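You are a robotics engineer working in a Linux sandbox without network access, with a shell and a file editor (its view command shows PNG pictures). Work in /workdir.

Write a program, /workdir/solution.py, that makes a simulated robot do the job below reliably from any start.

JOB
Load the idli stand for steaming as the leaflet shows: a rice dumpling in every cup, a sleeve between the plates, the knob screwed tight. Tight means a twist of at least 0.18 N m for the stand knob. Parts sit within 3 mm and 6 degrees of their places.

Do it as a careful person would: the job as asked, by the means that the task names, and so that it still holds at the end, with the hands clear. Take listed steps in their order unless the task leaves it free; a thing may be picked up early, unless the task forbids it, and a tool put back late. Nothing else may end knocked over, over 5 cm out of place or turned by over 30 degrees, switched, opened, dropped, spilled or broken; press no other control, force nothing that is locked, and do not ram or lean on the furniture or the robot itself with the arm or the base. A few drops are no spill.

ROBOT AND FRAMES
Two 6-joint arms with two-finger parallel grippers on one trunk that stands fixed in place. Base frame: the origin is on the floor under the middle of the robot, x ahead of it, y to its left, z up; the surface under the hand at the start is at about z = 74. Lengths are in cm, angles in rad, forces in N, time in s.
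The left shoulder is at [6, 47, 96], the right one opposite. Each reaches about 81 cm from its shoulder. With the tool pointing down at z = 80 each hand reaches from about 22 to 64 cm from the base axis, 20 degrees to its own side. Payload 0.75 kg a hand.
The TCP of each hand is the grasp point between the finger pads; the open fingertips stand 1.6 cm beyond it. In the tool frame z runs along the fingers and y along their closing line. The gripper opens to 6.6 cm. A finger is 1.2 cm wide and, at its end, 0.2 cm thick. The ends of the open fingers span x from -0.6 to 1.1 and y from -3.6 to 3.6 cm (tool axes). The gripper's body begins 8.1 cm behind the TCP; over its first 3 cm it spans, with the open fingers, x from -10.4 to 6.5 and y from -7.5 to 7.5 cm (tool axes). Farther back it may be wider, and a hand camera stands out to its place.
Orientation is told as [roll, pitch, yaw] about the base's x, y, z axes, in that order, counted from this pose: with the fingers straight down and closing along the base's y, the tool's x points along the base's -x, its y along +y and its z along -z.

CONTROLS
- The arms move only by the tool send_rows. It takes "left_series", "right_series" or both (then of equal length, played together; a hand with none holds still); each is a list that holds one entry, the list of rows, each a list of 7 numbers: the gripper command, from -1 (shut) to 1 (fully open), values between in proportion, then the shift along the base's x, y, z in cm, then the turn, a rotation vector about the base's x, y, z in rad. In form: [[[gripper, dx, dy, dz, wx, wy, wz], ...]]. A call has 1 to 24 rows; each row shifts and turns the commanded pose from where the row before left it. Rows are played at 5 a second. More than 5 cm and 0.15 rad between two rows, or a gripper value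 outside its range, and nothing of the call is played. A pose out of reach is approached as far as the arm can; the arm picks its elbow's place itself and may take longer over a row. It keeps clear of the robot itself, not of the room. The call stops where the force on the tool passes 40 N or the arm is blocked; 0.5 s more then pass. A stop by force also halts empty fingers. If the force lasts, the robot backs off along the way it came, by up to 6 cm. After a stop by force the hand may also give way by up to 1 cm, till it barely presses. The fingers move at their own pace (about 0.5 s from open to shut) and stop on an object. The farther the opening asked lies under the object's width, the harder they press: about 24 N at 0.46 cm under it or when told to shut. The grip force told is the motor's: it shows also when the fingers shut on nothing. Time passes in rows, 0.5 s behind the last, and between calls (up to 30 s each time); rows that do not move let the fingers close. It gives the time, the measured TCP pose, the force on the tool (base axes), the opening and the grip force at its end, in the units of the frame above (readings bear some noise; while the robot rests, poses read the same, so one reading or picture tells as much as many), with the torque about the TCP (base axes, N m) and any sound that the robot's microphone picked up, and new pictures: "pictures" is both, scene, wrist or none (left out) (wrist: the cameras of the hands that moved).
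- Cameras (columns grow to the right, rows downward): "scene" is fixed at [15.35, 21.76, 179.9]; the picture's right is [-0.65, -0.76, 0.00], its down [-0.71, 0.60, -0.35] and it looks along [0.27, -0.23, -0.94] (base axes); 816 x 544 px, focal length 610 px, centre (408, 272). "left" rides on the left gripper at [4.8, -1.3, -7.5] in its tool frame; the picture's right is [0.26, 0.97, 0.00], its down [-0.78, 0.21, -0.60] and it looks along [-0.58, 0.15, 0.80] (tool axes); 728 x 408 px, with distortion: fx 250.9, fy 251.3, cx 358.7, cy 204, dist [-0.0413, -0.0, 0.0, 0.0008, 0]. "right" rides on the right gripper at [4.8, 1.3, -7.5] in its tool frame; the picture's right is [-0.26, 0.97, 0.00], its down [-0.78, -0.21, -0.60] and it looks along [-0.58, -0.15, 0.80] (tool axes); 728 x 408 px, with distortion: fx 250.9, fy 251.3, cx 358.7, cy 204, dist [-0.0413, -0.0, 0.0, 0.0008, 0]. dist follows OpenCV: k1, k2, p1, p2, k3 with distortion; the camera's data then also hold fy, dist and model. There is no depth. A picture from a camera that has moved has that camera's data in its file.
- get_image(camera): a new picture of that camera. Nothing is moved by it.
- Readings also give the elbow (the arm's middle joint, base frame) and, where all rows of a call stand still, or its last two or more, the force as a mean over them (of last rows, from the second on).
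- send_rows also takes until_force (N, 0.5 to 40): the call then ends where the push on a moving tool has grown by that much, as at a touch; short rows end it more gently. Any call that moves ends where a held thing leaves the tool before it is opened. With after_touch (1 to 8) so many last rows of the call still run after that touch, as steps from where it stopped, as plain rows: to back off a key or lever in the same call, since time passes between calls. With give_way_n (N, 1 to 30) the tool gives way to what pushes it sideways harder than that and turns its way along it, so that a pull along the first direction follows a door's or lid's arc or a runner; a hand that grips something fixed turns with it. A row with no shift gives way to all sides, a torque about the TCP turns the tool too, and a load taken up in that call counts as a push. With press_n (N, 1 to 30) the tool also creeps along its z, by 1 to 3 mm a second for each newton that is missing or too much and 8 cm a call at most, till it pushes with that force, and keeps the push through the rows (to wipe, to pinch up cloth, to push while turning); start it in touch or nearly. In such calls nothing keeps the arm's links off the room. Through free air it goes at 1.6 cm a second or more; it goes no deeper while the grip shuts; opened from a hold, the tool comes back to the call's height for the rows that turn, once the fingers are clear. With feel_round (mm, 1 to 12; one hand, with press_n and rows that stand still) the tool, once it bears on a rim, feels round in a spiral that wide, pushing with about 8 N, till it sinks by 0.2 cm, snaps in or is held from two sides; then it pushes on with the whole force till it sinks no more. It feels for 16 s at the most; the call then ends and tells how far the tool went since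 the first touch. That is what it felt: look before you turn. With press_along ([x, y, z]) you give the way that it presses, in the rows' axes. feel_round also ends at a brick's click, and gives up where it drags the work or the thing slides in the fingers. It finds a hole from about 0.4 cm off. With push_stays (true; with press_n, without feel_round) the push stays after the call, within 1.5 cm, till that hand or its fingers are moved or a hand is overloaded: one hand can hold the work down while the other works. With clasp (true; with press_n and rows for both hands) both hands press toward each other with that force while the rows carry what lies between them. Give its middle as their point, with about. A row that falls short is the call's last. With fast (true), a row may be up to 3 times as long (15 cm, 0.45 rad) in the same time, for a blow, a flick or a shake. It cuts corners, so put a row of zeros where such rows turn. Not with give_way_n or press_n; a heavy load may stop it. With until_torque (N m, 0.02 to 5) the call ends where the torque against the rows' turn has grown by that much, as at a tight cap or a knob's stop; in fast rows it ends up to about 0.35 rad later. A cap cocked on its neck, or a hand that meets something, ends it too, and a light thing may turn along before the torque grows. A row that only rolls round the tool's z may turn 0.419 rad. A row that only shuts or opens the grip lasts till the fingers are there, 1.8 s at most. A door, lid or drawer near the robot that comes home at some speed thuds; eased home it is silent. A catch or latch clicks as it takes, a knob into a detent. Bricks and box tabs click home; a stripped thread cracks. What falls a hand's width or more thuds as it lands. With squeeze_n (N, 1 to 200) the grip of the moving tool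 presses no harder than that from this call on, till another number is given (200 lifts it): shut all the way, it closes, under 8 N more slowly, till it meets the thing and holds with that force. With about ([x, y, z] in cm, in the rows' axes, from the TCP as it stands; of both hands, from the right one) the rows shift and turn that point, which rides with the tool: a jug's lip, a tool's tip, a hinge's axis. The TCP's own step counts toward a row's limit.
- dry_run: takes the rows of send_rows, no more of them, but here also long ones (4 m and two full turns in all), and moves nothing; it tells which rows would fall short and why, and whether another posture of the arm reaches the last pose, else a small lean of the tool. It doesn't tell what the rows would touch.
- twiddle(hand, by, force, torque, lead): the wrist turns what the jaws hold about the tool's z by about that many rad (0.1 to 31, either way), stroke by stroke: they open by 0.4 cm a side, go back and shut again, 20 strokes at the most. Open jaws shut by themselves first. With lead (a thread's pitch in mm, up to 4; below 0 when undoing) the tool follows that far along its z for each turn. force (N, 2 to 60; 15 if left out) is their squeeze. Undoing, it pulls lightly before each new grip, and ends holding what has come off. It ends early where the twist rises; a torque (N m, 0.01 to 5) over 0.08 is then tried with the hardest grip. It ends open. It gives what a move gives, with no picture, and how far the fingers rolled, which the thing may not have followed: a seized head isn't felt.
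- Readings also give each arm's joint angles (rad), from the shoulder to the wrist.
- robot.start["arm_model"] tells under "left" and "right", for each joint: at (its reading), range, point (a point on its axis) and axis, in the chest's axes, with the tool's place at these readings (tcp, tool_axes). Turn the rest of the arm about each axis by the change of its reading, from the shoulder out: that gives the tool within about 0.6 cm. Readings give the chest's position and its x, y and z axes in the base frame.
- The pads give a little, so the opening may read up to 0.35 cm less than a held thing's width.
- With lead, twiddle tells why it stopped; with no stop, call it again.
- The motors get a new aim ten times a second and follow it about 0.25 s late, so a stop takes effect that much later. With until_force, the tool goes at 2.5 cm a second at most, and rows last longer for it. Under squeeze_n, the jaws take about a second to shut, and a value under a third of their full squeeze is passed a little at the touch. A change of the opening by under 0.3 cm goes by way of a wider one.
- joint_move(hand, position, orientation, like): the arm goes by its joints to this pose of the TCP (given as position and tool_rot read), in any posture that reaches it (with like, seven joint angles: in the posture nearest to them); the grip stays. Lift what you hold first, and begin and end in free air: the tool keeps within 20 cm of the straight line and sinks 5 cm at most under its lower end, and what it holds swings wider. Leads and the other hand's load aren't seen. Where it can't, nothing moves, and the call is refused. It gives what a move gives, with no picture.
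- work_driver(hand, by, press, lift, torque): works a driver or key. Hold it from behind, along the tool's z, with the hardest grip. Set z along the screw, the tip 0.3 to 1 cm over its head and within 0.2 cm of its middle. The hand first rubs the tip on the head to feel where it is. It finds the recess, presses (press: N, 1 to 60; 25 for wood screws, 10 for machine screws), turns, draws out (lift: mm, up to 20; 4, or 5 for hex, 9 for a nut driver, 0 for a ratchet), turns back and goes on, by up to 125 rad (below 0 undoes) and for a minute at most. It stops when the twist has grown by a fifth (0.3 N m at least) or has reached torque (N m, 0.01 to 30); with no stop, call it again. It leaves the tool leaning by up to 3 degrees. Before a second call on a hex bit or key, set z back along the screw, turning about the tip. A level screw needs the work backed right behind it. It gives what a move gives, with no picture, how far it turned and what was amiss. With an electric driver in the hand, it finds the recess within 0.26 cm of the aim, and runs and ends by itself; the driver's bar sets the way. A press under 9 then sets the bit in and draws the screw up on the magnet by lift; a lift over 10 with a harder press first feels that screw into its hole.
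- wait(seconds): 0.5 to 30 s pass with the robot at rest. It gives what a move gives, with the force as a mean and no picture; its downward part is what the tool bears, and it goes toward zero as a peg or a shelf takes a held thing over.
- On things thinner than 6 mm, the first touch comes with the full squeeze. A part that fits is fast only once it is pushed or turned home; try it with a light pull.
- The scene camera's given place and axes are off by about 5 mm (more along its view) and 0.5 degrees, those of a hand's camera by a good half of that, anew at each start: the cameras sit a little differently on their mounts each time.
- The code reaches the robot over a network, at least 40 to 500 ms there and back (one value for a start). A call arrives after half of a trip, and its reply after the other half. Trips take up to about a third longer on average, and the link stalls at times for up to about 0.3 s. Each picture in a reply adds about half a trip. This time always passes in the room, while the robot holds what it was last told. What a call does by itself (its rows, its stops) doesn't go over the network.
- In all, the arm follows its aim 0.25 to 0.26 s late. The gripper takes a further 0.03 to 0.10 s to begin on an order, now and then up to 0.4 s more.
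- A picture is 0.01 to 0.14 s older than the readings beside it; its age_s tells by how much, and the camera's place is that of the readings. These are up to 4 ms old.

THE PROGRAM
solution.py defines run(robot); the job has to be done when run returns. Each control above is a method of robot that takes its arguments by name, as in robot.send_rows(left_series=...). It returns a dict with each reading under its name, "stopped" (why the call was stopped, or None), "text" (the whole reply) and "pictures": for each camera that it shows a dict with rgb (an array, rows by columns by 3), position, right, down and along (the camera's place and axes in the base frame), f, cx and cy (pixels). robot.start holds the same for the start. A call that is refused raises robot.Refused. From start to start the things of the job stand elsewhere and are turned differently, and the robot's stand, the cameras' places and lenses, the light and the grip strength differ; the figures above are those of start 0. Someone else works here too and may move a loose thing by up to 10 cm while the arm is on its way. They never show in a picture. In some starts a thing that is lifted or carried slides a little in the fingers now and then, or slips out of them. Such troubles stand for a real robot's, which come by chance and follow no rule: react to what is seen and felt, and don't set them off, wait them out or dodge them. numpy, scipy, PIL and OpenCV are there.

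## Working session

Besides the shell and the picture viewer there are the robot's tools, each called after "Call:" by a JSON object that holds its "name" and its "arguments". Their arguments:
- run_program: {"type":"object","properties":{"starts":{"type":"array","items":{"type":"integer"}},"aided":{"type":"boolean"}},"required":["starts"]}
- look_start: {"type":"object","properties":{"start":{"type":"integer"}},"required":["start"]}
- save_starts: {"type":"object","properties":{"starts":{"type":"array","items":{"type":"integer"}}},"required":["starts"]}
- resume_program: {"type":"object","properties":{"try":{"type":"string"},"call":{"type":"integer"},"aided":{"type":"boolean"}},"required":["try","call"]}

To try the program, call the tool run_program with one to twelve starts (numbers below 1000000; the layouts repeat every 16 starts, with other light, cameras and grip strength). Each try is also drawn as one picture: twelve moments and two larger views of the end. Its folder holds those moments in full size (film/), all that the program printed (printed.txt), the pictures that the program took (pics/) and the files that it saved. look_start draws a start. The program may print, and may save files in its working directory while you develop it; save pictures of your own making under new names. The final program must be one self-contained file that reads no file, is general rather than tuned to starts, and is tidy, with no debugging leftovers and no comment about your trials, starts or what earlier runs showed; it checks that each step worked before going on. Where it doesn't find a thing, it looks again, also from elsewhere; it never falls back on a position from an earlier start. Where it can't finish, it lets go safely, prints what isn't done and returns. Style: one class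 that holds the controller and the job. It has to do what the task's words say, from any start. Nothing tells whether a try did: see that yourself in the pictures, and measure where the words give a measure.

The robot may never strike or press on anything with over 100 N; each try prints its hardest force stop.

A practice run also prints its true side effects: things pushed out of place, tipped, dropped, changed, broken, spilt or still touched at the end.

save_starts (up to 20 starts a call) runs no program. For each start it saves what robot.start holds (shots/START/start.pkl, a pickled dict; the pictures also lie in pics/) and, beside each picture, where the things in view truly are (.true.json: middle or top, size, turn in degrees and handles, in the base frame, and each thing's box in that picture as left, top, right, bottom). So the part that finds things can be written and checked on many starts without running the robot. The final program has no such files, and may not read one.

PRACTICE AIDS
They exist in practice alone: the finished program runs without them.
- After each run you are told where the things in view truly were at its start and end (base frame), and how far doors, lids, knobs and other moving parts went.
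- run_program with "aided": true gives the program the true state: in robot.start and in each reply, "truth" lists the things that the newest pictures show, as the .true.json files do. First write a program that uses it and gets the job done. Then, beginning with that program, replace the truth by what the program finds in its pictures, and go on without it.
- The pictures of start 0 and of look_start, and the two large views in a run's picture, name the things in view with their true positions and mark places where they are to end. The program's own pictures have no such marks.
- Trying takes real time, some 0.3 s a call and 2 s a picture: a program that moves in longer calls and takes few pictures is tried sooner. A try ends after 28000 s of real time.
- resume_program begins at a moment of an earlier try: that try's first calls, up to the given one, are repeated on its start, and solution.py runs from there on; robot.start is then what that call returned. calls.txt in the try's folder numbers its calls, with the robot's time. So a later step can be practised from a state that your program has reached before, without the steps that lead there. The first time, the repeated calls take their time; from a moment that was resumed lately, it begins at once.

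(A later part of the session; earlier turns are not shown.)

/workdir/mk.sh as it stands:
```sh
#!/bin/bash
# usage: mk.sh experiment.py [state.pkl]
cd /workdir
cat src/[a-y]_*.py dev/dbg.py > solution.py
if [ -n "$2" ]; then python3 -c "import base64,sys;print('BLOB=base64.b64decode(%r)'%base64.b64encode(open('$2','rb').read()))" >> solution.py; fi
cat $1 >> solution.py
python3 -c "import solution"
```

```bash
cd /workdir && cat src/e_job.py
```

```text
    # ------------------------------------------------------------ keeping track of the parts

    @property
    def stand(self):
        return next((t for t in self.loose if t.part is STAND), None)

    def missing(self, part):
        known = self.loose + self.stack + [arm.held for arm in self.arms if arm.held]
        return part.count - sum(t.part is part for t in known)

    def forget(self, thing):
        self.loose = [t for t in self.loose if t is not thing]

    def note(self, view, parts):
        """Adds what a picture shows of the parts whose places are not known."""
        for part in parts:
            for f in survey(view, part, TABLE if part is STAND else BOARD) if self.missing(part) else []:
                taken = any(apart(f.place, t.place) < t.part.radius + 0.6 * part.radius for t in self.loose)
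                doubted = sum(t.part is part and apart(f.place, t.place) < 1.5 for t in self.misses) > 1
                near = norm(f.place - view.position) < (32 if part.radius < DUMPLING_RADIUS else 200)
                if self.missing(part) and near and f.place[0] < 71 and not taken and not doubted:
                    self.loose.append(make_thing(part, (*f.place[:2], TABLE) if part is STAND else f.place, f.axes))

    def take_stock(self):
        """Looks over the table with both arms out of the way."""
        for arm in self.arms:
            self.park(arm)
        view = self.overview()
        if self.stack:
            found = locate(view, PLATE, self.on_stand(PLATE)[-1].place, 11)
            if found and apart(found.place, self.stand.place) > 1.5:
                self.shift_stand(found.place)
        view = hide(view, [hull for t in self.stack for hull in hulls_of(t)])
        self.loose = [t for t in self.loose if t.part in (SLEEVE, KNOB)
                      or visible(view, trace(view, t.part.rough, t.place, t.axes)[1]).mean() < 0.7]
        self.note(view, (STAND, PLATE, DUMPLING))

    def seek(self, part):
        """The loose parts of a kind; if none is known, the hands' cameras search the table."""
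        spots = [(self.right, x, y) for x, y in ((62, -20), (60, -8), (60, -32), (46, -12), (44, -32), (30, -18))]
        spots += [(self.left, x, y) for x, y in ((50, 34), (56, 14), (40, 12), (30, 20))]
        for arm, x, y in spots[::-1] if part in (STAND, PLATE) else spots:
            if any(t.part is part for t in self.loose):
                break
            self.park(self.other(arm))
            for view in self.views(arm, vec(x, y, BOARD), 35, 13, (25, -25)):
                self.note(hide(view, [hull for t in self.stack for hull in hulls_of(t)]),
                          (STAND, PLATE, DUMPLING, KNOB, SLEEVE))
        found = [t for t in self.loose if t.part is part]
        if not found:
            raise RuntimeError(f"no {part.name} is to be seen")
        return found

    # ------------------------------------------------------------ taking and leaving

    def ease(self, arm, thing, R):
        """How well the hand gets at a thing with this attitude; below 0 where it doesn't."""
        p = grasp_point(thing, R)
        path = [joints_for(arm, p + shift, R) for shift in (0, -2 * R[:, 2], -HOVER * R[:, 2], 3 * UP)]
        if any(q is None for q in path):
            return -9.0
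        posts = self.posts(but=thing)
        posts = posts[posts[:, 3] + posts[:, 4] > thing.place[2] + thing.part.grasp]
        gap = min(gap_to_posts(arm_balls(arm, q, thing.part.width + 1.6), posts) for q in path)
        posture = (min(min(q[4] for q in path), 0.7) + min(path[0][2] - ELBOW_BEND, 0.8)
                   + 5 * min(arm.limits[1][1] - path[0][1], 0.1))
        return gap - 0.2 if gap < 0.2 else min(gap, 1.3) + posture - 0.1 * abs(path[0][3]) - 0.1 * abs(path[0][5])

    def best_attitude(self, arm, thing, tilts, turns=range(-90, 91, 15)):
        """The easiest attitude for a thing, with its ease."""
        options = [attitude(bearing(thing.place - arm.shoulder) + deg(turn), deg(tilt))
                   for tilt in tilts for turn in turns]
        return max(((self.ease(arm, thing, R), R) for R in options), key=lambda option: option[0])

    def close_on(self, arm, thing, R):
        """Brings the open fingers around a thing from nearby, and shuts them."""
        p = grasp_point(thing, R)
        self.move(arm, p - 2.5 * R[:, 2], R)
        self.move(arm, p, R, speed=5.0, within=0.15, relax=True)
        self.grip(arm, 0, squeeze_n=thing.part.squeeze)
        arm.gripped = max(arm.width, thing.part.width - 0.3)
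        if abs(arm.width - thing.part.width + 0.1) > 0.4:
            raise RuntimeError(f"the {thing.part.name} was not gripped well")

    def take(self, arm, thing, R):
        """Picks up a loose thing with this attitude."""
        part = thing.part
        self.park(self.other(arm))
        self.grip(arm, min(part.width + 2.2, 5.3))
        self.travel(arm, grasp_point(thing, R) - HOVER * R[:, 2], R)
        found = locate(self.look(arm), part, thing.place, 1.6, 0.9)
        if found is None:
            self.misses.append(thing)
            self.forget(thing)
            raise RuntimeError(f"the {part.name} is not where it was")
        vars(thing).update(vars(make_thing(part, found.place, found.axes)))
        self.close_on(arm, thing, R)
        self.forget(thing)
        hold(arm, thing)
        arm.held.offset[1] = 0
        self.move(arm, grasp_point(thing, R) + 3 * UP, R, speed=6.0, within=0.8)

    def inspect(self, arm):
        """Measures how the held part sits in the fingers; gives the picture."""
        view, expected = self.look(arm), in_hand(arm)
        lean = 0.06 if expected.part is PLATE else 0.03
        found = locate(view, expected.part, expected.place, 0.6, 0.6, lean, expected.axes)
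        if found:
            hold(arm, found)
        return view

    def carry(self, arm, place, R, **options):
        """Moves the held thing straight to a place nearby."""
        self.move(arm, place - R @ arm.held.offset, R, **options)

    def release(self, arm, spare=1.6):
        """Opens the fingers and draws them back along their length."""
        arm.held, arm.load = None, 0.0
        self.grip(arm, min(arm.width + spare, OPEN))
        self.move(arm, arm.p - HOVER * arm.R[:, 2], arm.R, speed=6.0)

    def lower(self, arm, place, R, first=1.0):
        """Lets the held thing down over a place, in small steps from the height first on, till it rests."""
        self.carry(arm, place + first * UP, R, speed=4.0)
        for height in np.arange(first - 0.4, -2.1, -0.4):
            self.carry(arm, place + height * UP, R, speed=4.0, learn=False)
            if in_hand(arm).place[2] - place[2] - height > 0.35 + 0.04 * arm.load:
                arm.load = 0.0
                self.move(arm, arm.p, arm.R, learn=False, relax=True)
                return
        raise RuntimeError(f"the {arm.held.part.name} finds nothing to rest on")

    def set_aside(self, arm):
        """Puts the held thing on a free patch of the table; gives it."""
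        part, tilt = arm.held.part, math.acos(min(-arm.held.turn[2, 2], 1))
        spots = [make_thing(part, (x, arm.sign * y, TABLE)) for x in (30, 33, 27) for y in (22, 28, 34)]
        spot = max(spots, key=lambda s: min([apart(s.place, t.place) - t.part.radius - part.radius
                                             for t in self.loose] + [5]))
        R = self.best_attitude(arm, spot, [math.degrees(tilt)])[1]
        self.travel(arm, spot.place + 3 * UP - R @ arm.held.offset, R)
        self.lower(arm, spot.place, R, first=2.5 if part is STAND else 1.0)
        self.loose.append(make_thing(part, spot.place, in_hand(arm).axes))
        self.release(arm)
        return self.loose[-1]

    # ------------------------------------------------------------ what is on the stand

    def on_stand(self, part):
        return [t for t in self.stack if t.part is part]

    def rod_top(self):
        return self.stand.place + ROD_TOP * UP

    def seat(self):
        """Where the next part comes to rest on the rod."""
        height = COLLAR_TOP + HUB_TOP * len(self.on_stand(PLATE)) + SLEEVE_TOP * len(self.on_stand(SLEEVE))
        return self.stand.place + height * UP

    def shift_stand(self, place):
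        shift = np.r_[(place - self.stand.place)[:2], 0]
        for t in self.stack + [self.stand]:
            t.place = t.place + shift

    def cups(self):
        """Where dumplings sit in the upper plate, the farthest from the right arm first."""
        plate = self.on_stand(PLATE)[-1]
        return sorted((plate.place + plate.axes @ cup + CUP_FLOOR * UP for cup in cup_places()),
                      key=lambda cup: -apart(cup, self.right.shoulder))

    def upper_load(self):
        """The parts that are on the upper plate."""
        return [t for t in self.stack if t.place[2] > self.on_stand(PLATE)[-1].place[2]]

    def empty_cups(self):
        return [cup for cup in self.cups() if all(apart(cup, t.place) > 2.5 for t in self.upper_load())]

    def wanted_yaw(self, below):
        """The turn of a plate: the lowest has no cup behind the rod for the right hand, the others are staggered."""
        if not below:
            return bearing(self.stand.place - self.right.shoulder) + TAU / 8
        yaws = [bearing(t.axes[:, 0]) + (len(below) - k) * TAU / 8 for k, t in enumerate(below)]
        return yaws[0] + np.mean([wrap(yaw - yaws[0], TAU / 4) for yaw in yaws])

    def stagger_error(self):
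        """How far the upper plate is turned from sitting staggered on those below."""
        *below, plate = self.on_stand(PLATE)
        return wrap(bearing(plate.axes[:, 0]) - self.wanted_yaw(below), TAU / 4) if below else 0.0

    def measure_plate(self, view, reach):
        """Finds the upper plate in a picture and notes its turn and the stand's place; None if unseen."""
        plate = self.on_stand(PLATE)[-1]
        hands = [in_hand(arm) for arm in self.arms if arm.held]
        view = hide(view, [hull for t in self.upper_load() + hands for hull in hulls_of(t)])
        tries = (locate(view, PLATE, plate.place, reach, 0.5, 0.01, axes) for axes in (plate.axes, None))
        found = max((f for f in tries if f and abs(f.place[2] - plate.place[2]) < 1),
                    key=lambda f: f.quality, default=None)
        if found:
            self.shift_stand(found.place)
            turn = rz(wrap(bearing(found.axes[:, 0]) - bearing(plate.axes[:, 0]), TAU / 4))
            for t in self.upper_load() + [plate]:
                t.place, t.axes = plate.place + turn @ (t.place - plate.place), turn @ t.axes
        return found

    def sits(self, view, part, place, rise):
        """Whether a part is seen at a place; rise is how much too high this picture shows things."""
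        reach = 0.5 if part is DUMPLING else 0.15
        found = locate(view, part, place + rise * UP, reach, 0.15)
        return found is not None and norm(found.place - place - rise * UP) < reach + 0.15

    def review(self, *expected):
        """Looks at the stand, from more sides if need be, and notes what is on its upper plate."""
        self.park(self.left)
        self.stack += expected
        seen, measured = [], False
        for view in self.views(self.right, self.seat() - 1.5 * UP, 32, 18, (-35, 35, 0)):
            if len(self.on_stand(PLATE)) == len(self.on_stand(SLEEVE)):
                found = locate(view, PLATE, self.seat(), 2.0, 0.6)
                if found and abs(found.place[2] - self.seat()[2]) < 1:
                    self.stack.append(make_thing(PLATE, self.seat(), found.axes))
            if not self.stack:
                found = locate(view, STAND, self.stand.place, 2.0, 0.6)
                if found:
                    return self.shift_stand(found.place)
                continue
            found, plate = self.measure_plate(view, 2.0), self.on_stand(PLATE)[-1]
            if found is None:
                continue
            measured = True
            places = [(DUMPLING, cup) for cup in self.cups()]
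            places += [(SLEEVE, plate.place + HUB_TOP * UP)] * (len(self.on_stand(PLATE)) < PLATE.count)
            seen += [make_thing(part, place) for part, place in places
                     if all(apart(place, t.place) > 2.5 for t in seen)
                     and self.sits(view, part, place, found.place[2] - plate.place[2])]
            doubtful = [t for t in self.upper_load() if t.part is not KNOB
                        and all(apart(t.place, s.place) > 2.5 for s in seen)]
            if not doubtful:
                break
        if not measured:
            raise RuntimeError("the stand is not where it was")
        self.stack = [t for t in self.stack if t.part is KNOB or t.place[2] <= plate.place[2]] + seen
        if doubtful:
            raise RuntimeError(f"a {doubtful[0].part.name} is not seen in its place")

    # ------------------------------------------------------------ putting parts on the rod

    def misalignment(self, arm):
        """The level shift that brings the held part over the rod, by views of both from two sides."""
        other, top, sides, offsets = self.other(arm), self.rod_top(), [], []
        own = [] if arm.held.part is PLATE else [self.inspect(arm)]
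        turns = (40, 25, 50, -50) if own else (-35, 35, 0, -50, 50)
        for view in itertools.chain(own, self.views(other, top - 0.5 * UP, 56, 14 - 3 * len(own), turns)):
            held = in_hand(arm)
            found = locate(view, held.part, held.place, 0.8, 0.5, 0.01, held.axes, lenient=True)
            rod = found and locate_rod(hide(view, hulls_of(found)), self.stand.place, self.seat()[2] - TABLE)
            if rod:
                sides.append(heading(bearing(top - view.position) + TAU / 4)[:2])
                offsets.append(sides[-1] @ (rod.place - found.place)[:2])
                if len(sides) > 1 and np.linalg.svd(sides)[1][1] > 0.5:
                    return np.r_[np.linalg.lstsq(np.array(sides), offsets, rcond=None)[0], 0]
        raise RuntimeError("the rod's end is not to be seen from two sides")

    def push_down(self, arm, R, heights):
        """Slides the held part down the rod through these heights; False where it sticks."""
        for height in heights:
            place = np.r_[self.stand.place[:2], height]
            self.carry(arm, place, R, speed=1.5 if height > self.rod_top()[2] - 2 else 4.0, learn=False)
            if in_hand(arm).place[2] > height + 0.85:
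                return False
        return True

    def slide_on(self, arm, R):
        """Puts the held part on the rod and down on the stack."""
        for _ in range(4):
            self.travel(arm, self.rod_top() + 2.5 * UP - R @ arm.held.offset, R)
            if arm.held.part is PLATE:
                self.inspect(arm)
                yaw = bearing(in_hand(arm).axes[:, 0])
                R = rz(yaw + wrap(self.wanted_yaw(self.on_stand(PLATE)) - yaw, TAU / 4)) @ arm.held.turn.T
            self.carry(arm, self.rod_top() + 1.8 * UP, R, speed=5.0, within=0.2, relax=True)
            self.shift_stand(self.misalignment(arm) + in_hand(arm).place)
            self.carry(arm, self.rod_top() + 0.6 * UP, R, speed=2.0, within=0.12)
            entry, seat = self.rod_top()[2] - 1.6, self.seat()[2] - 0.1
            if self.push_down(arm, R, np.linspace(entry, seat, int((entry - seat) / 3) + 2)):
                return self.release(arm)
            self.carry(arm, self.rod_top() + 2.5 * UP, R, speed=4.0, learn=False)
        raise RuntimeError(f"the {arm.held.part.name} does not go on the rod")

    # ------------------------------------------------------------ the steps of the job

    def bring_stand(self):
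        """Carries the stand by its rod to where both arms reach it."""
        arm, stand = self.left, self.seek(STAND)[0]
        self.take(arm, stand, self.best_attitude(arm, stand, [48], (-30, -40, -20, 30))[1])
        for place in (vec(SITE[0] + 1, stand.place[1], TABLE), SITE):
            R = attitude(bearing(place - arm.shoulder) - deg(30), deg(48))
            self.travel(arm, place + 3 * UP - R @ arm.held.offset, R)
            self.carry(arm, place + 3 * UP, R, within=0.6)
        self.lower(arm, SITE, R, first=2.5)
        self.loose.append(make_thing(STAND, SITE))
        self.release(arm, 3.0)
        self.review()

    def add_plate(self):
        """Holds a plate by two flats of its eight-sided hub, so that its turn in the hand stays."""
        arm, count = self.left, len(self.on_stand(PLATE))
        plate = min(self.seek(PLATE), key=lambda t: apart(t.place, arm.shoulder))
        wanted, handy = self.wanted_yaw(self.on_stand(PLATE)), bearing(self.stand.place - arm.shoulder) - deg(40)
        last = handy + wrap(wanted + TAU / 16 - handy, TAU / 8)
        first = last + bearing(plate.axes[:, 0]) - wanted - bearing(plate.place - arm.shoulder)
        turn = math.degrees(wrap(first + deg(40), TAU / 4)) - 40
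        options = [self.best_attitude(arm, plate, [40], [turn + quarter]) for quarter in (0, 90, -90)]
        self.take(arm, plate, next((R for ease, R in options if ease > 1), options[0][1]))
        self.slide_on(arm, attitude(last, deg(40)))
        self.review()
        if len(self.on_stand(PLATE)) == count:
            raise RuntimeError("the plate is not seen on the stand")

    def add_dumpling(self):
        arm, seat = self.right, make_thing(DUMPLING, self.empty_cups()[0] + DROP * UP)
        leaving = {tilt: self.best_attitude(arm, seat, [tilt], range(-120, 121, 10)) for tilt in (12, 20, 28, 36)}
        for dumpling in sorted(self.seek(DUMPLING), key=lambda t: -t.place[0]):
            taking = {tilt: self.best_attitude(arm, dumpling, [tilt]) for tilt in leaving}
            tilt = max(leaving, key=lambda t: min(taking[t][0], leaving[t][0]) - 0.005 * t)
            if min(taking[tilt][0], leaving[tilt][0]) > 0:
                break
        else:
            raise RuntimeError("no dumpling is within reach")
        self.take(arm, dumpling, taking[tilt][1])
        R = leaving[tilt][1]
        self.travel(arm, seat.place + 3 * UP - R @ arm.held.offset, R)
        found = self.measure_plate(self.inspect(arm), 1.2)
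        if found is None:
            raise RuntimeError("the plate is not where it was")
        cup = min(self.cups(), key=lambda cup: apart(cup, seat.place))
        rise = found.place[2] - self.on_stand(PLATE)[-1].place[2]
        self.carry(arm, cup + (rise + DROP) * UP, R, speed=5.0, within=0.2, relax=True)
        self.release(arm, 0.9)
        self.stack.append(make_thing(DUMPLING, cup))
        if not self.empty_cups() or not self.sits(self.look(arm), DUMPLING, cup, rise):
            self.review()

    def turn_plate(self):
        """Turns the upper plate on the rod by its hub till it sits staggered."""
        arm, plate, error = self.right, self.on_stand(PLATE)[-1], self.stagger_error()
        own = bearing(plate.place - arm.shoulder)
        R = attitude(own + wrap(bearing(plate.axes[:, 0]) + TAU / 16 - own, TAU / 8), 0)
        self.grip(arm, PLATE.width + 1.2)
        self.travel(arm, grasp_point(plate, R) + HOVER * UP, R)
        found = self.measure_plate(self.look(arm), 1.0)
        if found is None:
            raise RuntimeError("the plate is not where it was")
        self.close_on(arm, found, R)
        self.move(arm, arm.p, rz(-error) @ arm.R, learn=False, relax=True)
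        self.release(arm, 1.2)
        self.review()

    def add_sleeve(self):
        arm = self.right
        options = [(self.best_attitude(arm, t, [42, 45, 48, 51, 54]), t) for t in self.seek(SLEEVE)]
        (_, R), sleeve = max(options, key=lambda option: option[0][0])
        self.take(arm, sleeve, R)
        self.slide_on(arm, attitude(bearing(self.stand.place - arm.shoulder) + deg(28), math.acos(-R[2, 2])))
        self.review(make_thing(SLEEVE, self.seat()))

    def add_knob(self):
        arm, knob = self.right, self.seek(KNOB)[0]
        if self.best_attitude(arm, knob, [0])[0] < 0:
            self.take(arm, knob, self.best_attitude(arm, knob, [25, 35, 45])[1])
            knob = self.set_aside(arm)
        self.take(arm, knob, self.best_attitude(arm, knob, [0])[1])
        R = attitude(bearing(self.stand.place - arm.shoulder), 0)
        self.travel(arm, self.rod_top() + 2.5 * UP - R @ arm.held.offset, R)
        self.carry(arm, self.rod_top() + 1.2 * UP, R, speed=5.0, within=0.2, relax=True)
        self.measure_plate(self.inspect(arm), 1.2)
        self.stack.append(make_thing(KNOB, self.seat()))

    # ------------------------------------------------------------ the job

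    def next_step(self):
        """The leaflet's next step, judged by what is on the stand; None when all is done."""
        plates = len(self.on_stand(PLATE))
        if not plates and (self.stand is None or apart(self.stand.place, SITE) > 2.5):
            return self.bring_stand
        if plates == len(self.on_stand(SLEEVE)):
            return self.add_plate
        if self.empty_cups():
            return self.add_dumpling
        if abs(self.stagger_error()) > deg(2.5):
            return self.turn_plate
        if plates < PLATE.count:
            return self.add_sleeve
        return None if self.on_stand(KNOB) else self.add_knob

    def free(self, arm):
        """Brings a hand that met with trouble into free air, and puts down what it holds."""
        self.call("wait", seconds=0.5)
        if arm.held and arm.width < 0.78 * arm.gripped:
            arm.held, arm.load = None, 0.0
        if arm.held:
            at = in_hand(arm).place
            on_rod = self.stand and apart(at, self.stand.place) < 1.5
            way = max(TABLE + ROD_TOP + 1.5 - at[2] if on_rod else 0, 1.5) * UP
        else:
            self.grip(arm, max(arm.opening, min(arm.gripped + 1.5, OPEN)))
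            way = -HOVER * arm.R[:, 2] * (self.gaps(arm, [arm.q])[0] < 3 or arm.p[2] < 85)
        if arm.adrift:
            count = int(norm(way)) + 1
            self.send(arm, [np.r_[way / count, 0, 0, 0]] * count)
            self.jump(arm, arm.q)
        elif norm(way):
            self.move(arm, arm.p + way, arm.R, speed=5.0, learn=False)
        if arm.held:
            self.set_aside(arm)

    def recover(self):
        """After trouble: frees the hands, and looks anew at the table and the stand."""
        for arm in self.arms:
            self.free(arm)
        self.take_stock()
        if self.stack or self.next_step() != self.bring_stand:
            self.review()

    def work(self):
        """Does step after step; gives up when troubles keep it from getting on."""
        troubles, step, most = 0, self.next_step(), 0
        while step and troubles < 10:
            try:
                step()
                step = self.next_step()
            except (RuntimeError, self.robot.Refused) as trouble:
                print(f"Trouble: {trouble}.")
                troubles, step = troubles + 1, self.recover
            if len(self.stack) > most:
                troubles, most = 0, len(self.stack)
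```

```bash
cd /workdir && cat dev/dbg.py && echo ------- && cat dev/e6.py && echo ------- && cat dev/e9.py && echo ---- && cat dev/ed.py && echo ---- && cat dev/show.py && ls dev runs
```

```text
import pickle, traceback, time, os, zlib, base64
np.set_printoptions(precision=2,suppress=True,linewidth=200)
import builtins
def print(*a,**k):
    with open('log.txt','a') as f: builtins.print(*a,file=f,**k)
    if a and str(a[0]).startswith(('Trouble','END','Not done','Done')): builtins.print('#%d'%SPY[0].n,*a,**k)
class Spy:
    def __init__(s,robot,n=0): s.r=robot; s.start=robot.start; s.Refused=robot.Refused; s.truth=robot.start.get('truth'); s.n=n; s.t=0; s.last=robot.start; s.tt={}
    def __getattr__(s,name):
        def f(**k):
            o=getattr(s.r,name)(**k); s.n+=1; s.t=o.get('time',s.t)
            if 'left_position' in o: s.last=o
            if 'truth' in o: s.truth=o['truth']
            extra=[l for l in o['text'].split('\n') if not l.startswith(('time','left_','right_','chest','taken','left joints allow','right joints allow','truth'))]
            if o.get('stopped') or extra: print('  #%d %s'%(s.n,name),o.get('stopped'),extra)
            if TRACE[0] and name!='get_image':
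                a,w=TRACE[0]; print('      #%d t=%.1f'%(s.n,s.t),o[a+'_position'],'w',o[a+'_grip_width'],o[a+'_finger_force'],'F',o[a+'_ft_force'],[(*t['centre'],t['yaw'],t['tilt']) for t in s.truth or [] if any(x in t['name'] for x in w) and apart(t['centre'],o[a+'_position'])<7])
            return o
        return f
TRACE=[None]; SPY=[None]; VIEWS={}; FITS=[]; VERBOSE=[True]
def tr(job,name,near=None): return [(*t['centre'],t['yaw'],t['tilt']) for t in job.robot.truth or [] if name in t['name'] and (near is None or apart(t['centre'],near)<9)]
_mv=make_view
def make_view(picture,position,axes):
    v=_mv(picture,position,axes); v.n=SPY[0].n if SPY[0] else 0
    VIEWS[v.n]=(dict({k:picture[k] for k in picture if k!='rgb'},png=cv2.imencode('.png',picture['rgb'])[1]),position,axes); return v
def _log(view,name,guess,f,extra=()):
    FITS.append((view.n,name,guess,f and (f.place,f.axes,f.quality,f.seen),np.packbits(view.hidden),extra))
    if VERBOSE[0]: print('    #%d %s'%(view.n,name),guess,f and ('d',(f.place-guess).round(2).tolist(),'q %.2f seen %.2f'%(f.quality,f.seen),np.degrees(rotvec(f.axes)).round(1).tolist()))
_loc=locate
def locate(view,part,guess,*a,**k):
    f=_loc(view,part,guess,*a,**k); _log(view,part.name,guess.copy(),f,(a,k)); return f
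_rod=locate_rod
def locate_rod(view,foot,low):
    f=_rod(view,foot,low)
    if f: f.axes,f.seen=EYE,0
    _log(view,'rod',foot+ROD_TOP*UP,f,low); return f
def _wrap(name,show):
    g=getattr(IdliLoader,name)
    def f(self,*a,**k):
        r=g(self,*a,**k)
        if VERBOSE[0]: show(self,r,*a,**k)
        return r
    setattr(IdliLoader,name,f)
def _mvshow(s,r,arm,p,R,**k):
    if k.get('speed',8)<=5 and VERBOSE[0]>1: print('    #%d move'%s.robot.n,arm.name[0],p,'err',arm.p-p,np.degrees(rotvec(arm.R@R.T)).round(1),'F',s.robot.last[arm.name+'_ft_force'],'w',arm.width)
_wrap('move',_mvshow)
_wrap('misalignment',lambda s,r,arm:print('   misalignment',r,'true',[vec(*tr(s,'stand')[0][:2])-t[:2] for t in tr(s,arm.held.part.name,SITE) if t[2]>90 and tr(s,'stand')]))
_wrap('take',lambda s,r,arm,t,R:print('   took',t.part.name,t.place,'yaw %.0f tilt %.0f'%(np.degrees(bearing(R[:,2])),np.degrees(math.acos(-R[2,2]))),'w',arm.width,tr(s,t.part.name,t.place)))
PARTS={p.name:p for p in (STAND,PLATE,DUMPLING,SLEEVE,KNOB)}
def _enc(t): return t and dict(vars(t),part=t.part.name)
def _dec(t): return t and Record(**dict(t,part=PARTS[t['part']]))
def state(x):
    return pickle.dumps(dict(n=x.robot.n,arms=[dict(vars(a),held=_enc(a.held)) for a in x.arms],scene_error=x.scene_error,**{k:[_enc(t) for t in getattr(x,k)] for k in ('loose','stack','misses')}))
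def restore(robot,blob):
    d=pickle.loads(blob); x=object.__new__(IdliLoader); x.robot=SPY[0]=Spy(robot,d['n']); x.scene_error=d['scene_error']
    x.arms=x.left,x.right=tuple(Record(**dict(a,held=_dec(a['held']))) for a in d['arms'])
    for k in ('loose','stack','misses'): setattr(x,k,[_dec(t) for t in d[k]])
    return x
def mark(x,label):
    print('== #%d t=%.0f %s'%(x.robot.n,x.robot.t,label)); open('state_%d.pkl'%x.robot.n,'wb').write(state(x))
def dump(): pickle.dump((VIEWS,FITS),open('fits.pkl','wb'))

def tall(x): return [(t['name'].split()[-1][:5],*t['centre'],t['yaw'],t['tilt']) for t in x.robot.truth or [] if apart(t['centre'],SITE)<9]
def _step(name):
    g=getattr(IdliLoader,name)
    def f(self):
        mark(self,name)
        try: g(self)
        finally: print('T',tall(self))
    f.__name__=name; setattr(IdliLoader,name,f)
for _n in 'bring_stand add_plate add_dumpling turn_plate add_sleeve add_knob tighten recover'.split():
    if hasattr(IdliLoader,_n): _step(_n)
-------
def run(robot):
    r=SPY[0]=Spy(robot); x=IdliLoader(r); L,R=x.arms; VERBOSE[0]=1
    try:
        for a in x.arms: x.jump(a,joints_for(a,*x.rest_pose(a)))
        x.calibrate()
        x.take_stock()
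        x.work()
        mark(x,'end')
    except Exception as e: print('END',[f.name for f in traceback.extract_tb(e.__traceback__)],repr(e))
    dump()
-------
def run(robot):
    x=restore(robot,BLOB); L,R=x.arms; VERBOSE[0]=2
    try:
        lo=x.misalignment
        def mis(arm):
            r=lo(arm); TRACE[0]=('left',['plate','stand']); return r
        x.misalignment=mis
        x.robot.tt
        f=x.follow
        def follow(arm,*a,**k):
            f(arm,*a,**k)
            if TRACE[0]: print('      model',arm.held and in_hand(arm).place,np.degrees(rotvec(in_hand(arm).axes)) if arm.held else '',tr(x,'stand'))
        x.follow=follow
        x.add_plate()
    except Exception as e: print('END',[f.name for f in traceback.extract_tb(e.__traceback__)],repr(e))
    x.look(R); dump()
----
def sub(f,a,b,new):
    s=open(f).read(); i=s.index(a); j=s.index(b,i) if b else len(s); open(f,'w').write(s[:i]+new+s[j:])
def rep(f,a,b):
    s=open(f).read(); assert a in s,a; open(f,'w').write(s.replace(a,b))
A,B,C,D,J='src/a_base.py','src/b_find.py','src/c_arm.py','src/d_ctl.py','src/e_job.py'
----
import sys; sys.path.insert(0,'/workdir/dev')
from u2 import *
import u2
PARTS={p.name:p for p in (STAND,PLATE,DUMPLING,SLEEVE,KNOB)}
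def load(run):
    V,F=pickle.load(open(f'/workdir/runs/{run}/fits.pkl','rb')); return V,F
def view_of(V,n,hidden=None):
    pic,pos,ax=V[n]; pic=dict(pic,rgb=cv2.imdecode(pic['png'],1)); v=make_view(pic,pos,ax)
    if hidden is not None: v.hidden=np.unpackbits(hidden)[:v.hidden.size].reshape(v.hidden.shape)
    return v
def overlay(V,F,n,k=1,r=None):
    fs=[f for f in F if f[0]==n]; v=view_of(V,n); im=cv2.resize(rgb_of(v),None,fx=k,fy=k,interpolation=cv2.INTER_CUBIC); im=(255*(im/255.)**.8).astype(np.uint8); c=None
    for _,name,guess,f,hid,extra in fs:
        v=view_of(V,n,hid)
        ol=(lambda eye:flanks(ROD_RADIUS,extra-ROD_TOP+.3,-.1,40,eye)) if name=='rod' else PARTS[name].outline
        if f: draw(v,ol,f[0],f[1],im,k=k)
        else: draw(v,ol,guess,EYE,im,col=(0,255,0),k=k)
        c=(f[0] if f else guess)+(0 if name=='rod' else 1)*UP
    if r and c is not None: im=crop(im,v,c,r,k).copy()
    cv2.putText(im,str(n),(4,18),0,.6,(0,255,255),2); return im
if __name__=='__main__':
    V,F=load(sys.argv[1]); ns=[int(a) for a in sys.argv[2].split(',')]; k=float(sys.argv[3]) if len(sys.argv)>3 else 1; r=int(sys.argv[4]) if len(sys.argv)>4 else None
    ims=[overlay(V,F,n,k,r) for n in ns]; h=max(i.shape[0] for i in ims); w=max(i.shape[1] for i in ims)
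    ims=[cv2.copyMakeBorder(i,0,h-i.shape[0],0,w-i.shape[1],0) for i in ims]
    cv2.imwrite('/workdir/dev/a.png',grid(ims,max(1,min(len(ims),1650//w))))
dev:
E.pkl
a.png
an1.py
an10.py
an11.py
an12.py
an13.py
an2.py
an3.py
an4.py
an5.py
an6.py
an7.py
an7b.py
an8.py
an9.py
b.png
base.py
core.py
dbg.py
e1.py
e2.py
e3.py
e4.py
e5.py
e6.py
e7.py
e8.py
e9.py
ed.py
err.pkl
kin.py
leaf.png
m0.png
m1.png
m2.png
m3.png
mock.py
plot.py
rod1.py
rod2.py
rod3.py
show.py
sl1.py
st.py
t1.py
t2.py
t3.py
t4.py
t5.py
t6.py
t7.py
t8.py
u2.py
util.py
views.pkl
vis.py

runs:
002_start0
003_start0
003_start17
004_start0
005_start1
005_start9
006_start1
006_start4
006_start6
006_start9
007_start1
007_start4
008_start4
009_start1
010_start1
011_start1
011_start6
012_start1
013_start1
013_start6
014_start1
014_start3
015_start1
015_start3
016_start3
```

View /workdir/start0/pics/000_scene.png

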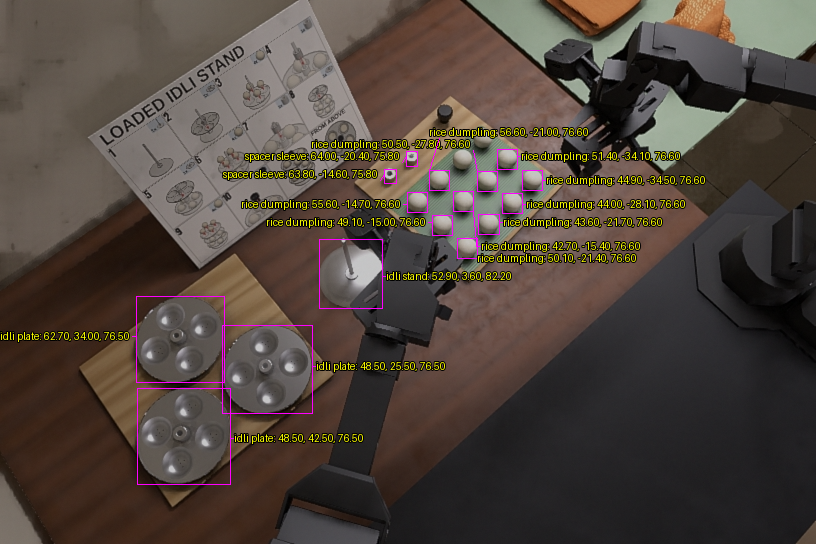

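```bash
cd /workdir && ./mk.sh dev/e6.py
```

```text
(no output)
```

Call:
{"name": "run_program", "arguments": {"starts": [1,3,4,6], "aided": true}}

```text
start 1: the program ran to its end; ended at 804 s after 436 calls; force stops 0; side effects: is knob is still touched; picture: runs/017_start1/film.png
truly, at the start (base frame, cm): idli stand middle [54.2, 16.6, 82.2], turned -86.0 degrees; idli plate middle [48.5, 52.5, 76.5], turned 90.0 degrees; rice dumpling middle [44.0, -0.4, 76.6], turned 88.0 degrees; rice dumpling middle [44.0, -6.8, 76.6], turned 138.0 degrees; rice dumpling middle [43.4, -13.2, 76.6], turned -172.0 degrees; rice dumpling middle [43.5, -19.6, 76.6], turned -122.0 degrees; spacer sleeve middle [63.1, -3.8, 75.8], turned -91.0 degrees; idli plate middle [48.5, 35.5, 76.5], turned 107.0 degrees; rice dumpling middle [50.4, -1.0, 76.6], turned 108.0 degrees; rice dumpling middle [50.5, -7.4, 76.6], turned 158.0 degrees; rice dumpling middle [49.9, -13.8, 76.6], turned -152.0 degrees; rice dumpling middle [51.3, -21.8, 76.6], turned 31.0 degrees; spacer sleeve middle [64.7, -9.7, 75.8], turned 88.0 degrees; idli plate middle [62.7, 44.0, 76.5], turned 124.0 degrees; rice dumpling middle [56.9, -1.6, 76.6], turned 128.0 degrees; rice dumpling middle [57.0, -8.0, 76.6], turned 178.0 degrees
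truly, at the end (base frame, cm): idli stand middle [30.7, -1.9, 82.2], turned -107.0 degrees; idli plate middle [30.7, -2.0, 77.4], turned 62.0 degrees; rice dumpling middle [29.3, 2.3, 87.7], turned 46.0 degrees; rice dumpling middle [35.0, -0.7, 87.7], turned 79.0 degrees; rice dumpling middle [26.3, -3.2, 87.7], turned -160.0 degrees; rice dumpling middle [31.9, -6.1, 87.7], turned -136.0 degrees; idli plate middle [30.7, -1.9, 82.4], turned 106.0 degrees; idli plate middle [30.7, -1.9, 87.4], turned 61.0 degrees; stand knob middle [30.7, -1.8, 93.2], turned -148.0 degrees; dumpling board middle [54.1, -10.8, 74.4], turned -92.0 degrees
#249 Trouble: the dumpling is not where it was.

start 3: the program ran to its end; ended at 1385 s after 835 calls; force stops 0; side effects: none; picture: runs/017_start3/film.png
truly, at the start (base frame, cm): idli stand middle [54.5, 15.3, 82.2], turned -64.0 degrees; idli plate middle [48.5, 52.5, 76.5], turned 90.0 degrees; rice dumpling middle [44.5, -3.4, 76.6], turned 91.0 degrees; rice dumpling middle [44.9, -9.8, 76.6], turned 141.0 degrees; rice dumpling middle [44.7, -16.2, 76.6], turned -169.0 degrees; rice dumpling middle [45.1, -22.6, 76.6], turned -119.0 degrees; spacer sleeve middle [65.6, -4.4, 75.8], turned 91.0 degrees; idli plate middle [48.5, 35.5, 76.5], turned 107.0 degrees; rice dumpling middle [51.0, -3.5, 76.6], turned 111.0 degrees; rice dumpling middle [51.4, -9.9, 76.6], turned 161.0 degrees; rice dumpling middle [51.2, -16.3, 76.6], turned -149.0 degrees; rice dumpling middle [51.6, -22.7, 76.6], turned -99.0 degrees; spacer sleeve middle [65.7, -11.4, 75.8], turned 91.0 degrees; idli plate middle [62.7, 44.0, 76.5], turned 124.0 degrees; rice dumpling middle [57.5, -3.7, 76.6], turned 131.0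 degrees; rice dumpling middle [57.9, -10.1, 76.6], turned -179.0 degrees
truly, at the end (base frame, cm): idli stand middle [30.8, -2.3, 82.2], turned -82.0 degrees; idli plate middle [30.9, -2.3, 77.4], turned 67.0 degrees; rice dumpling middle [44.4, -3.4, 76.6], turned 91.0 degrees; rice dumpling middle [44.9, -9.8, 76.6], turned 141.0 degrees; rice dumpling middle [44.7, -16.2, 76.6], turned -169.0 degrees; rice dumpling middle [45.1, -22.6, 76.6], turned -119.0 degrees; spacer sleeve middle [35.6, -22.3, 74.9], turned -34.0 degrees; idli plate middle [30.8, -2.3, 82.4], turned -68.0 degrees; rice dumpling middle [29.1, -6.2, 82.7], turned 127.0 degrees; rice dumpling middle [35.0, -3.9, 82.7], turned -122.0 degrees; rice dumpling middle [26.9, -0.5, 82.7], turned -171.0 degrees; rice dumpling middle [32.7, 1.7, 82.7], turned -66.0 degrees; idli plate middle [62.7, 44.0, 76.5], turned 124.0 degrees; stand knob middle [67.5, -18.6, 76.5], turned 2.0 degrees; dumpling board middle [55.3, -13.1, 74.4], turned -89.0 degrees; idli stand leaflet middle [82.0, 16.0, 87.3], turned -90.0 degrees
#98 Trouble: the dumpling was not gripped well.
#248 Trouble: the left arm was stopped.
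#294 Trouble: the rod's end is not to be seen from two sides.
#454 Trouble: the rod's end is not to be seen from two sides.
#508 Trouble: the rod's end is not to be seen from two sides.
#587 Trouble: the rod's end is not to be seen from two sides.
#647 Trouble: the rod's end is not to be seen from two sides.
#686 Trouble: the rod's end is not to be seen from two sides.
#724 Trouble: the rod's end is not to be seen from two sides.
#765 Trouble: the rod's end is not to be seen from two sides.
#792 Trouble: the right arm was stopped.
#815 Trouble: the sleeve is not where it was.
#835 Trouble: the sleeve is not where it was.

start 4: the program ran to its end; ended at 1992 s after 910 calls; force stops 0; side effects: none; picture: runs/017_start4/film.png
truly, at the start (base frame, cm): idli stand middle [53.1, 6.3, 82.2], turned -90.0 degrees; idli plate middle [48.5, 42.5, 76.5], turned 90.0 degrees; rice dumpling middle [43.5, -9.5, 76.6], turned 91.0 degrees; rice dumpling middle [43.9, -15.9, 76.6], turned 141.0 degrees; rice dumpling middle [43.7, -22.3, 76.6], turned -169.0 degrees; rice dumpling middle [44.2, -28.7, 76.6], turned -119.0 degrees; spacer sleeve middle [63.9, -8.6, 75.8], turned 133.0 degrees; idli plate middle [48.5, 25.5, 76.5], turned 107.0 degrees; rice dumpling middle [50.0, -9.7, 76.6], turned 111.0 degrees; rice dumpling middle [50.4, -16.1, 76.6], turned 161.0 degrees; rice dumpling middle [50.3, -22.5, 76.6], turned -149.0 degrees; rice dumpling middle [50.7, -28.9, 76.6], turned -99.0 degrees; spacer sleeve middle [64.8, -17.5, 75.8], turned 91.0 degrees; idli plate middle [62.7, 34.0, 76.5], turned 124.0 degrees; rice dumpling middle [56.5, -9.9, 76.6], turned 131.0 degrees; rice dumpling middle [56.9, -16.3, 76.6], turned -179.0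 degrees
truly, at the end (base frame, cm): idli stand middle [30.8, -2.0, 82.2], turned 23.0 degrees; idli plate middle [30.9, -2.0, 77.4], turned 62.0 degrees; rice dumpling middle [43.5, -9.5, 76.6], turned 91.0 degrees; rice dumpling middle [43.9, -15.9, 76.6], turned 141.0 degrees; rice dumpling middle [43.7, -22.3, 76.6], turned -169.0 degrees; rice dumpling middle [44.2, -28.7, 76.6], turned -119.0 degrees; spacer sleeve middle [31.4, -4.9, 83.2], turned -162.0 degrees; idli plate middle [30.9, -2.0, 82.4], turned 106.0 degrees; rice dumpling middle [28.7, -6.0, 82.7], turned 132.0 degrees; rice dumpling middle [34.8, -4.2, 82.7], turned -126.0 degrees; rice dumpling middle [27.1, 0.1, 82.7], turned -162.0 degrees; rice dumpling middle [33.1, 2.2, 82.7], turned -70.0 degrees; spacer sleeve middle [30.9, -1.9, 79.9], turned -157.0 degrees; idli plate middle [62.7, 34.0, 76.5], turned 124.0 degrees; rice dumpling middle [29.4, 2.1, 77.7], turned 123.0 degrees; rice dumpling middle [32.2, -6.3, 77.7], turned -98.0 degrees
#35 Trouble: the left arm was stopped.
#39 Trouble: the left arm was stopped.
#43 Trouble: the left arm was stopped.
#226 Trouble: the rod's end is not to be seen from two sides.
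#264 Trouble: the rod's end is not to be seen from two sides.
#303 Trouble: the rod's end is not to be seen from two sides.
#341 Trouble: the rod's end is not to be seen from two sides.
#388 Trouble: the rod's end is not to be seen from two sides.
#568 Trouble: the rod's end is not to be seen from two sides.
#619 Trouble: a sleeve is not seen in its place.
#634 Trouble: the sleeve is not where it was.
#650 Trouble: the sleeve is not where it was.
#666 Trouble: the sleeve is not where it was.
#724 Trouble: no sleeve is to be seen.
#739 Trouble: the sleeve is not where it was.
#797 Trouble: no sleeve is to be seen.
#854 Trouble: no sleeve is to be seen.
#910 Trouble: no sleeve is to be seen.

start 6: the program ran to its end; ended at 1614 s after 778 calls; force stops 0; side effects: none; picture: runs/017_start6/film.png
truly, at the start (base frame, cm): idli stand middle [52.5, 11.4, 82.2], turned -85.0 degrees; idli plate middle [48.5, 47.5, 76.5], turned 90.0 degrees; rice dumpling middle [42.7, -4.7, 76.6], turned -173.0 degrees; rice dumpling middle [44.0, -11.1, 76.6], turned 139.0 degrees; rice dumpling middle [43.6, -17.5, 76.6], turned -171.0 degrees; rice dumpling middle [43.7, -23.9, 76.6], turned -121.0 degrees; spacer sleeve middle [64.9, -6.5, 75.8], turned 89.0 degrees; idli plate middle [48.5, 30.5, 76.5], turned 107.0 degrees; rice dumpling middle [50.3, -5.1, 76.6], turned 109.0 degrees; rice dumpling middle [50.5, -11.5, 76.6], turned 159.0 degrees; rice dumpling middle [50.0, -17.9, 76.6], turned -151.0 degrees; rice dumpling middle [50.2, -24.3, 76.6], turned -101.0 degrees; spacer sleeve middle [64.7, -13.5, 75.8], turned 89.0 degrees; idli plate middle [62.7, 39.0, 76.5], turned 124.0 degrees; rice dumpling middle [56.8, -5.6, 76.6], turned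 129.0 degrees; rice dumpling middle [57.0, -12.0, 76.6], turned 179.0 degrees
truly, at the end (base frame, cm): idli stand middle [31.0, -2.1, 82.2], turned -102.0 degrees; idli plate middle [31.0, -2.1, 77.4], turned 61.0 degrees; rice dumpling middle [42.7, -4.7, 76.6], turned -173.0 degrees; rice dumpling middle [44.0, -11.1, 76.6], turned 139.0 degrees; rice dumpling middle [43.6, -17.5, 76.6], turned -171.0 degrees; rice dumpling middle [43.7, -23.9, 76.6], turned -121.0 degrees; spacer sleeve middle [28.3, -24.7, 75.0], turned 144.0 degrees; idli plate middle [31.0, -2.1, 82.4], turned 106.0 degrees; rice dumpling middle [27.2, 0.1, 82.7], turned 81.0 degrees; rice dumpling middle [33.3, 2.0, 82.7], turned 173.0 degrees; rice dumpling middle [34.8, -4.1, 82.7], turned -22.0 degrees; spacer sleeve middle [30.9, -2.1, 79.9], turned 179.0 degrees; idli plate middle [62.7, 39.0, 76.5], turned 124.0 degrees; rice dumpling middle [29.7, 2.2, 77.7], turned 63.0 degrees; rice dumpling middle [35.2, -0.8, 77.7], turned -68.0 degrees; rice dumpling middle [26.7, -3.3, 77.7], turned -97.0 degrees
#279 Trouble: the rod's end is not to be seen from two sides.
#354 Trouble: the sleeve does not go on the rod.
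#381 Trouble: the right arm was stopped.
#440 Trouble: no sleeve is to be seen.
#496 Trouble: no sleeve is to be seen.
#552 Trouble: no sleeve is to be seen.
#609 Trouble: no sleeve is to be seen.
#665 Trouble: no sleeve is to be seen.
#722 Trouble: no sleeve is to be seen.
#778 Trouble: no sleeve is to be seen.
```

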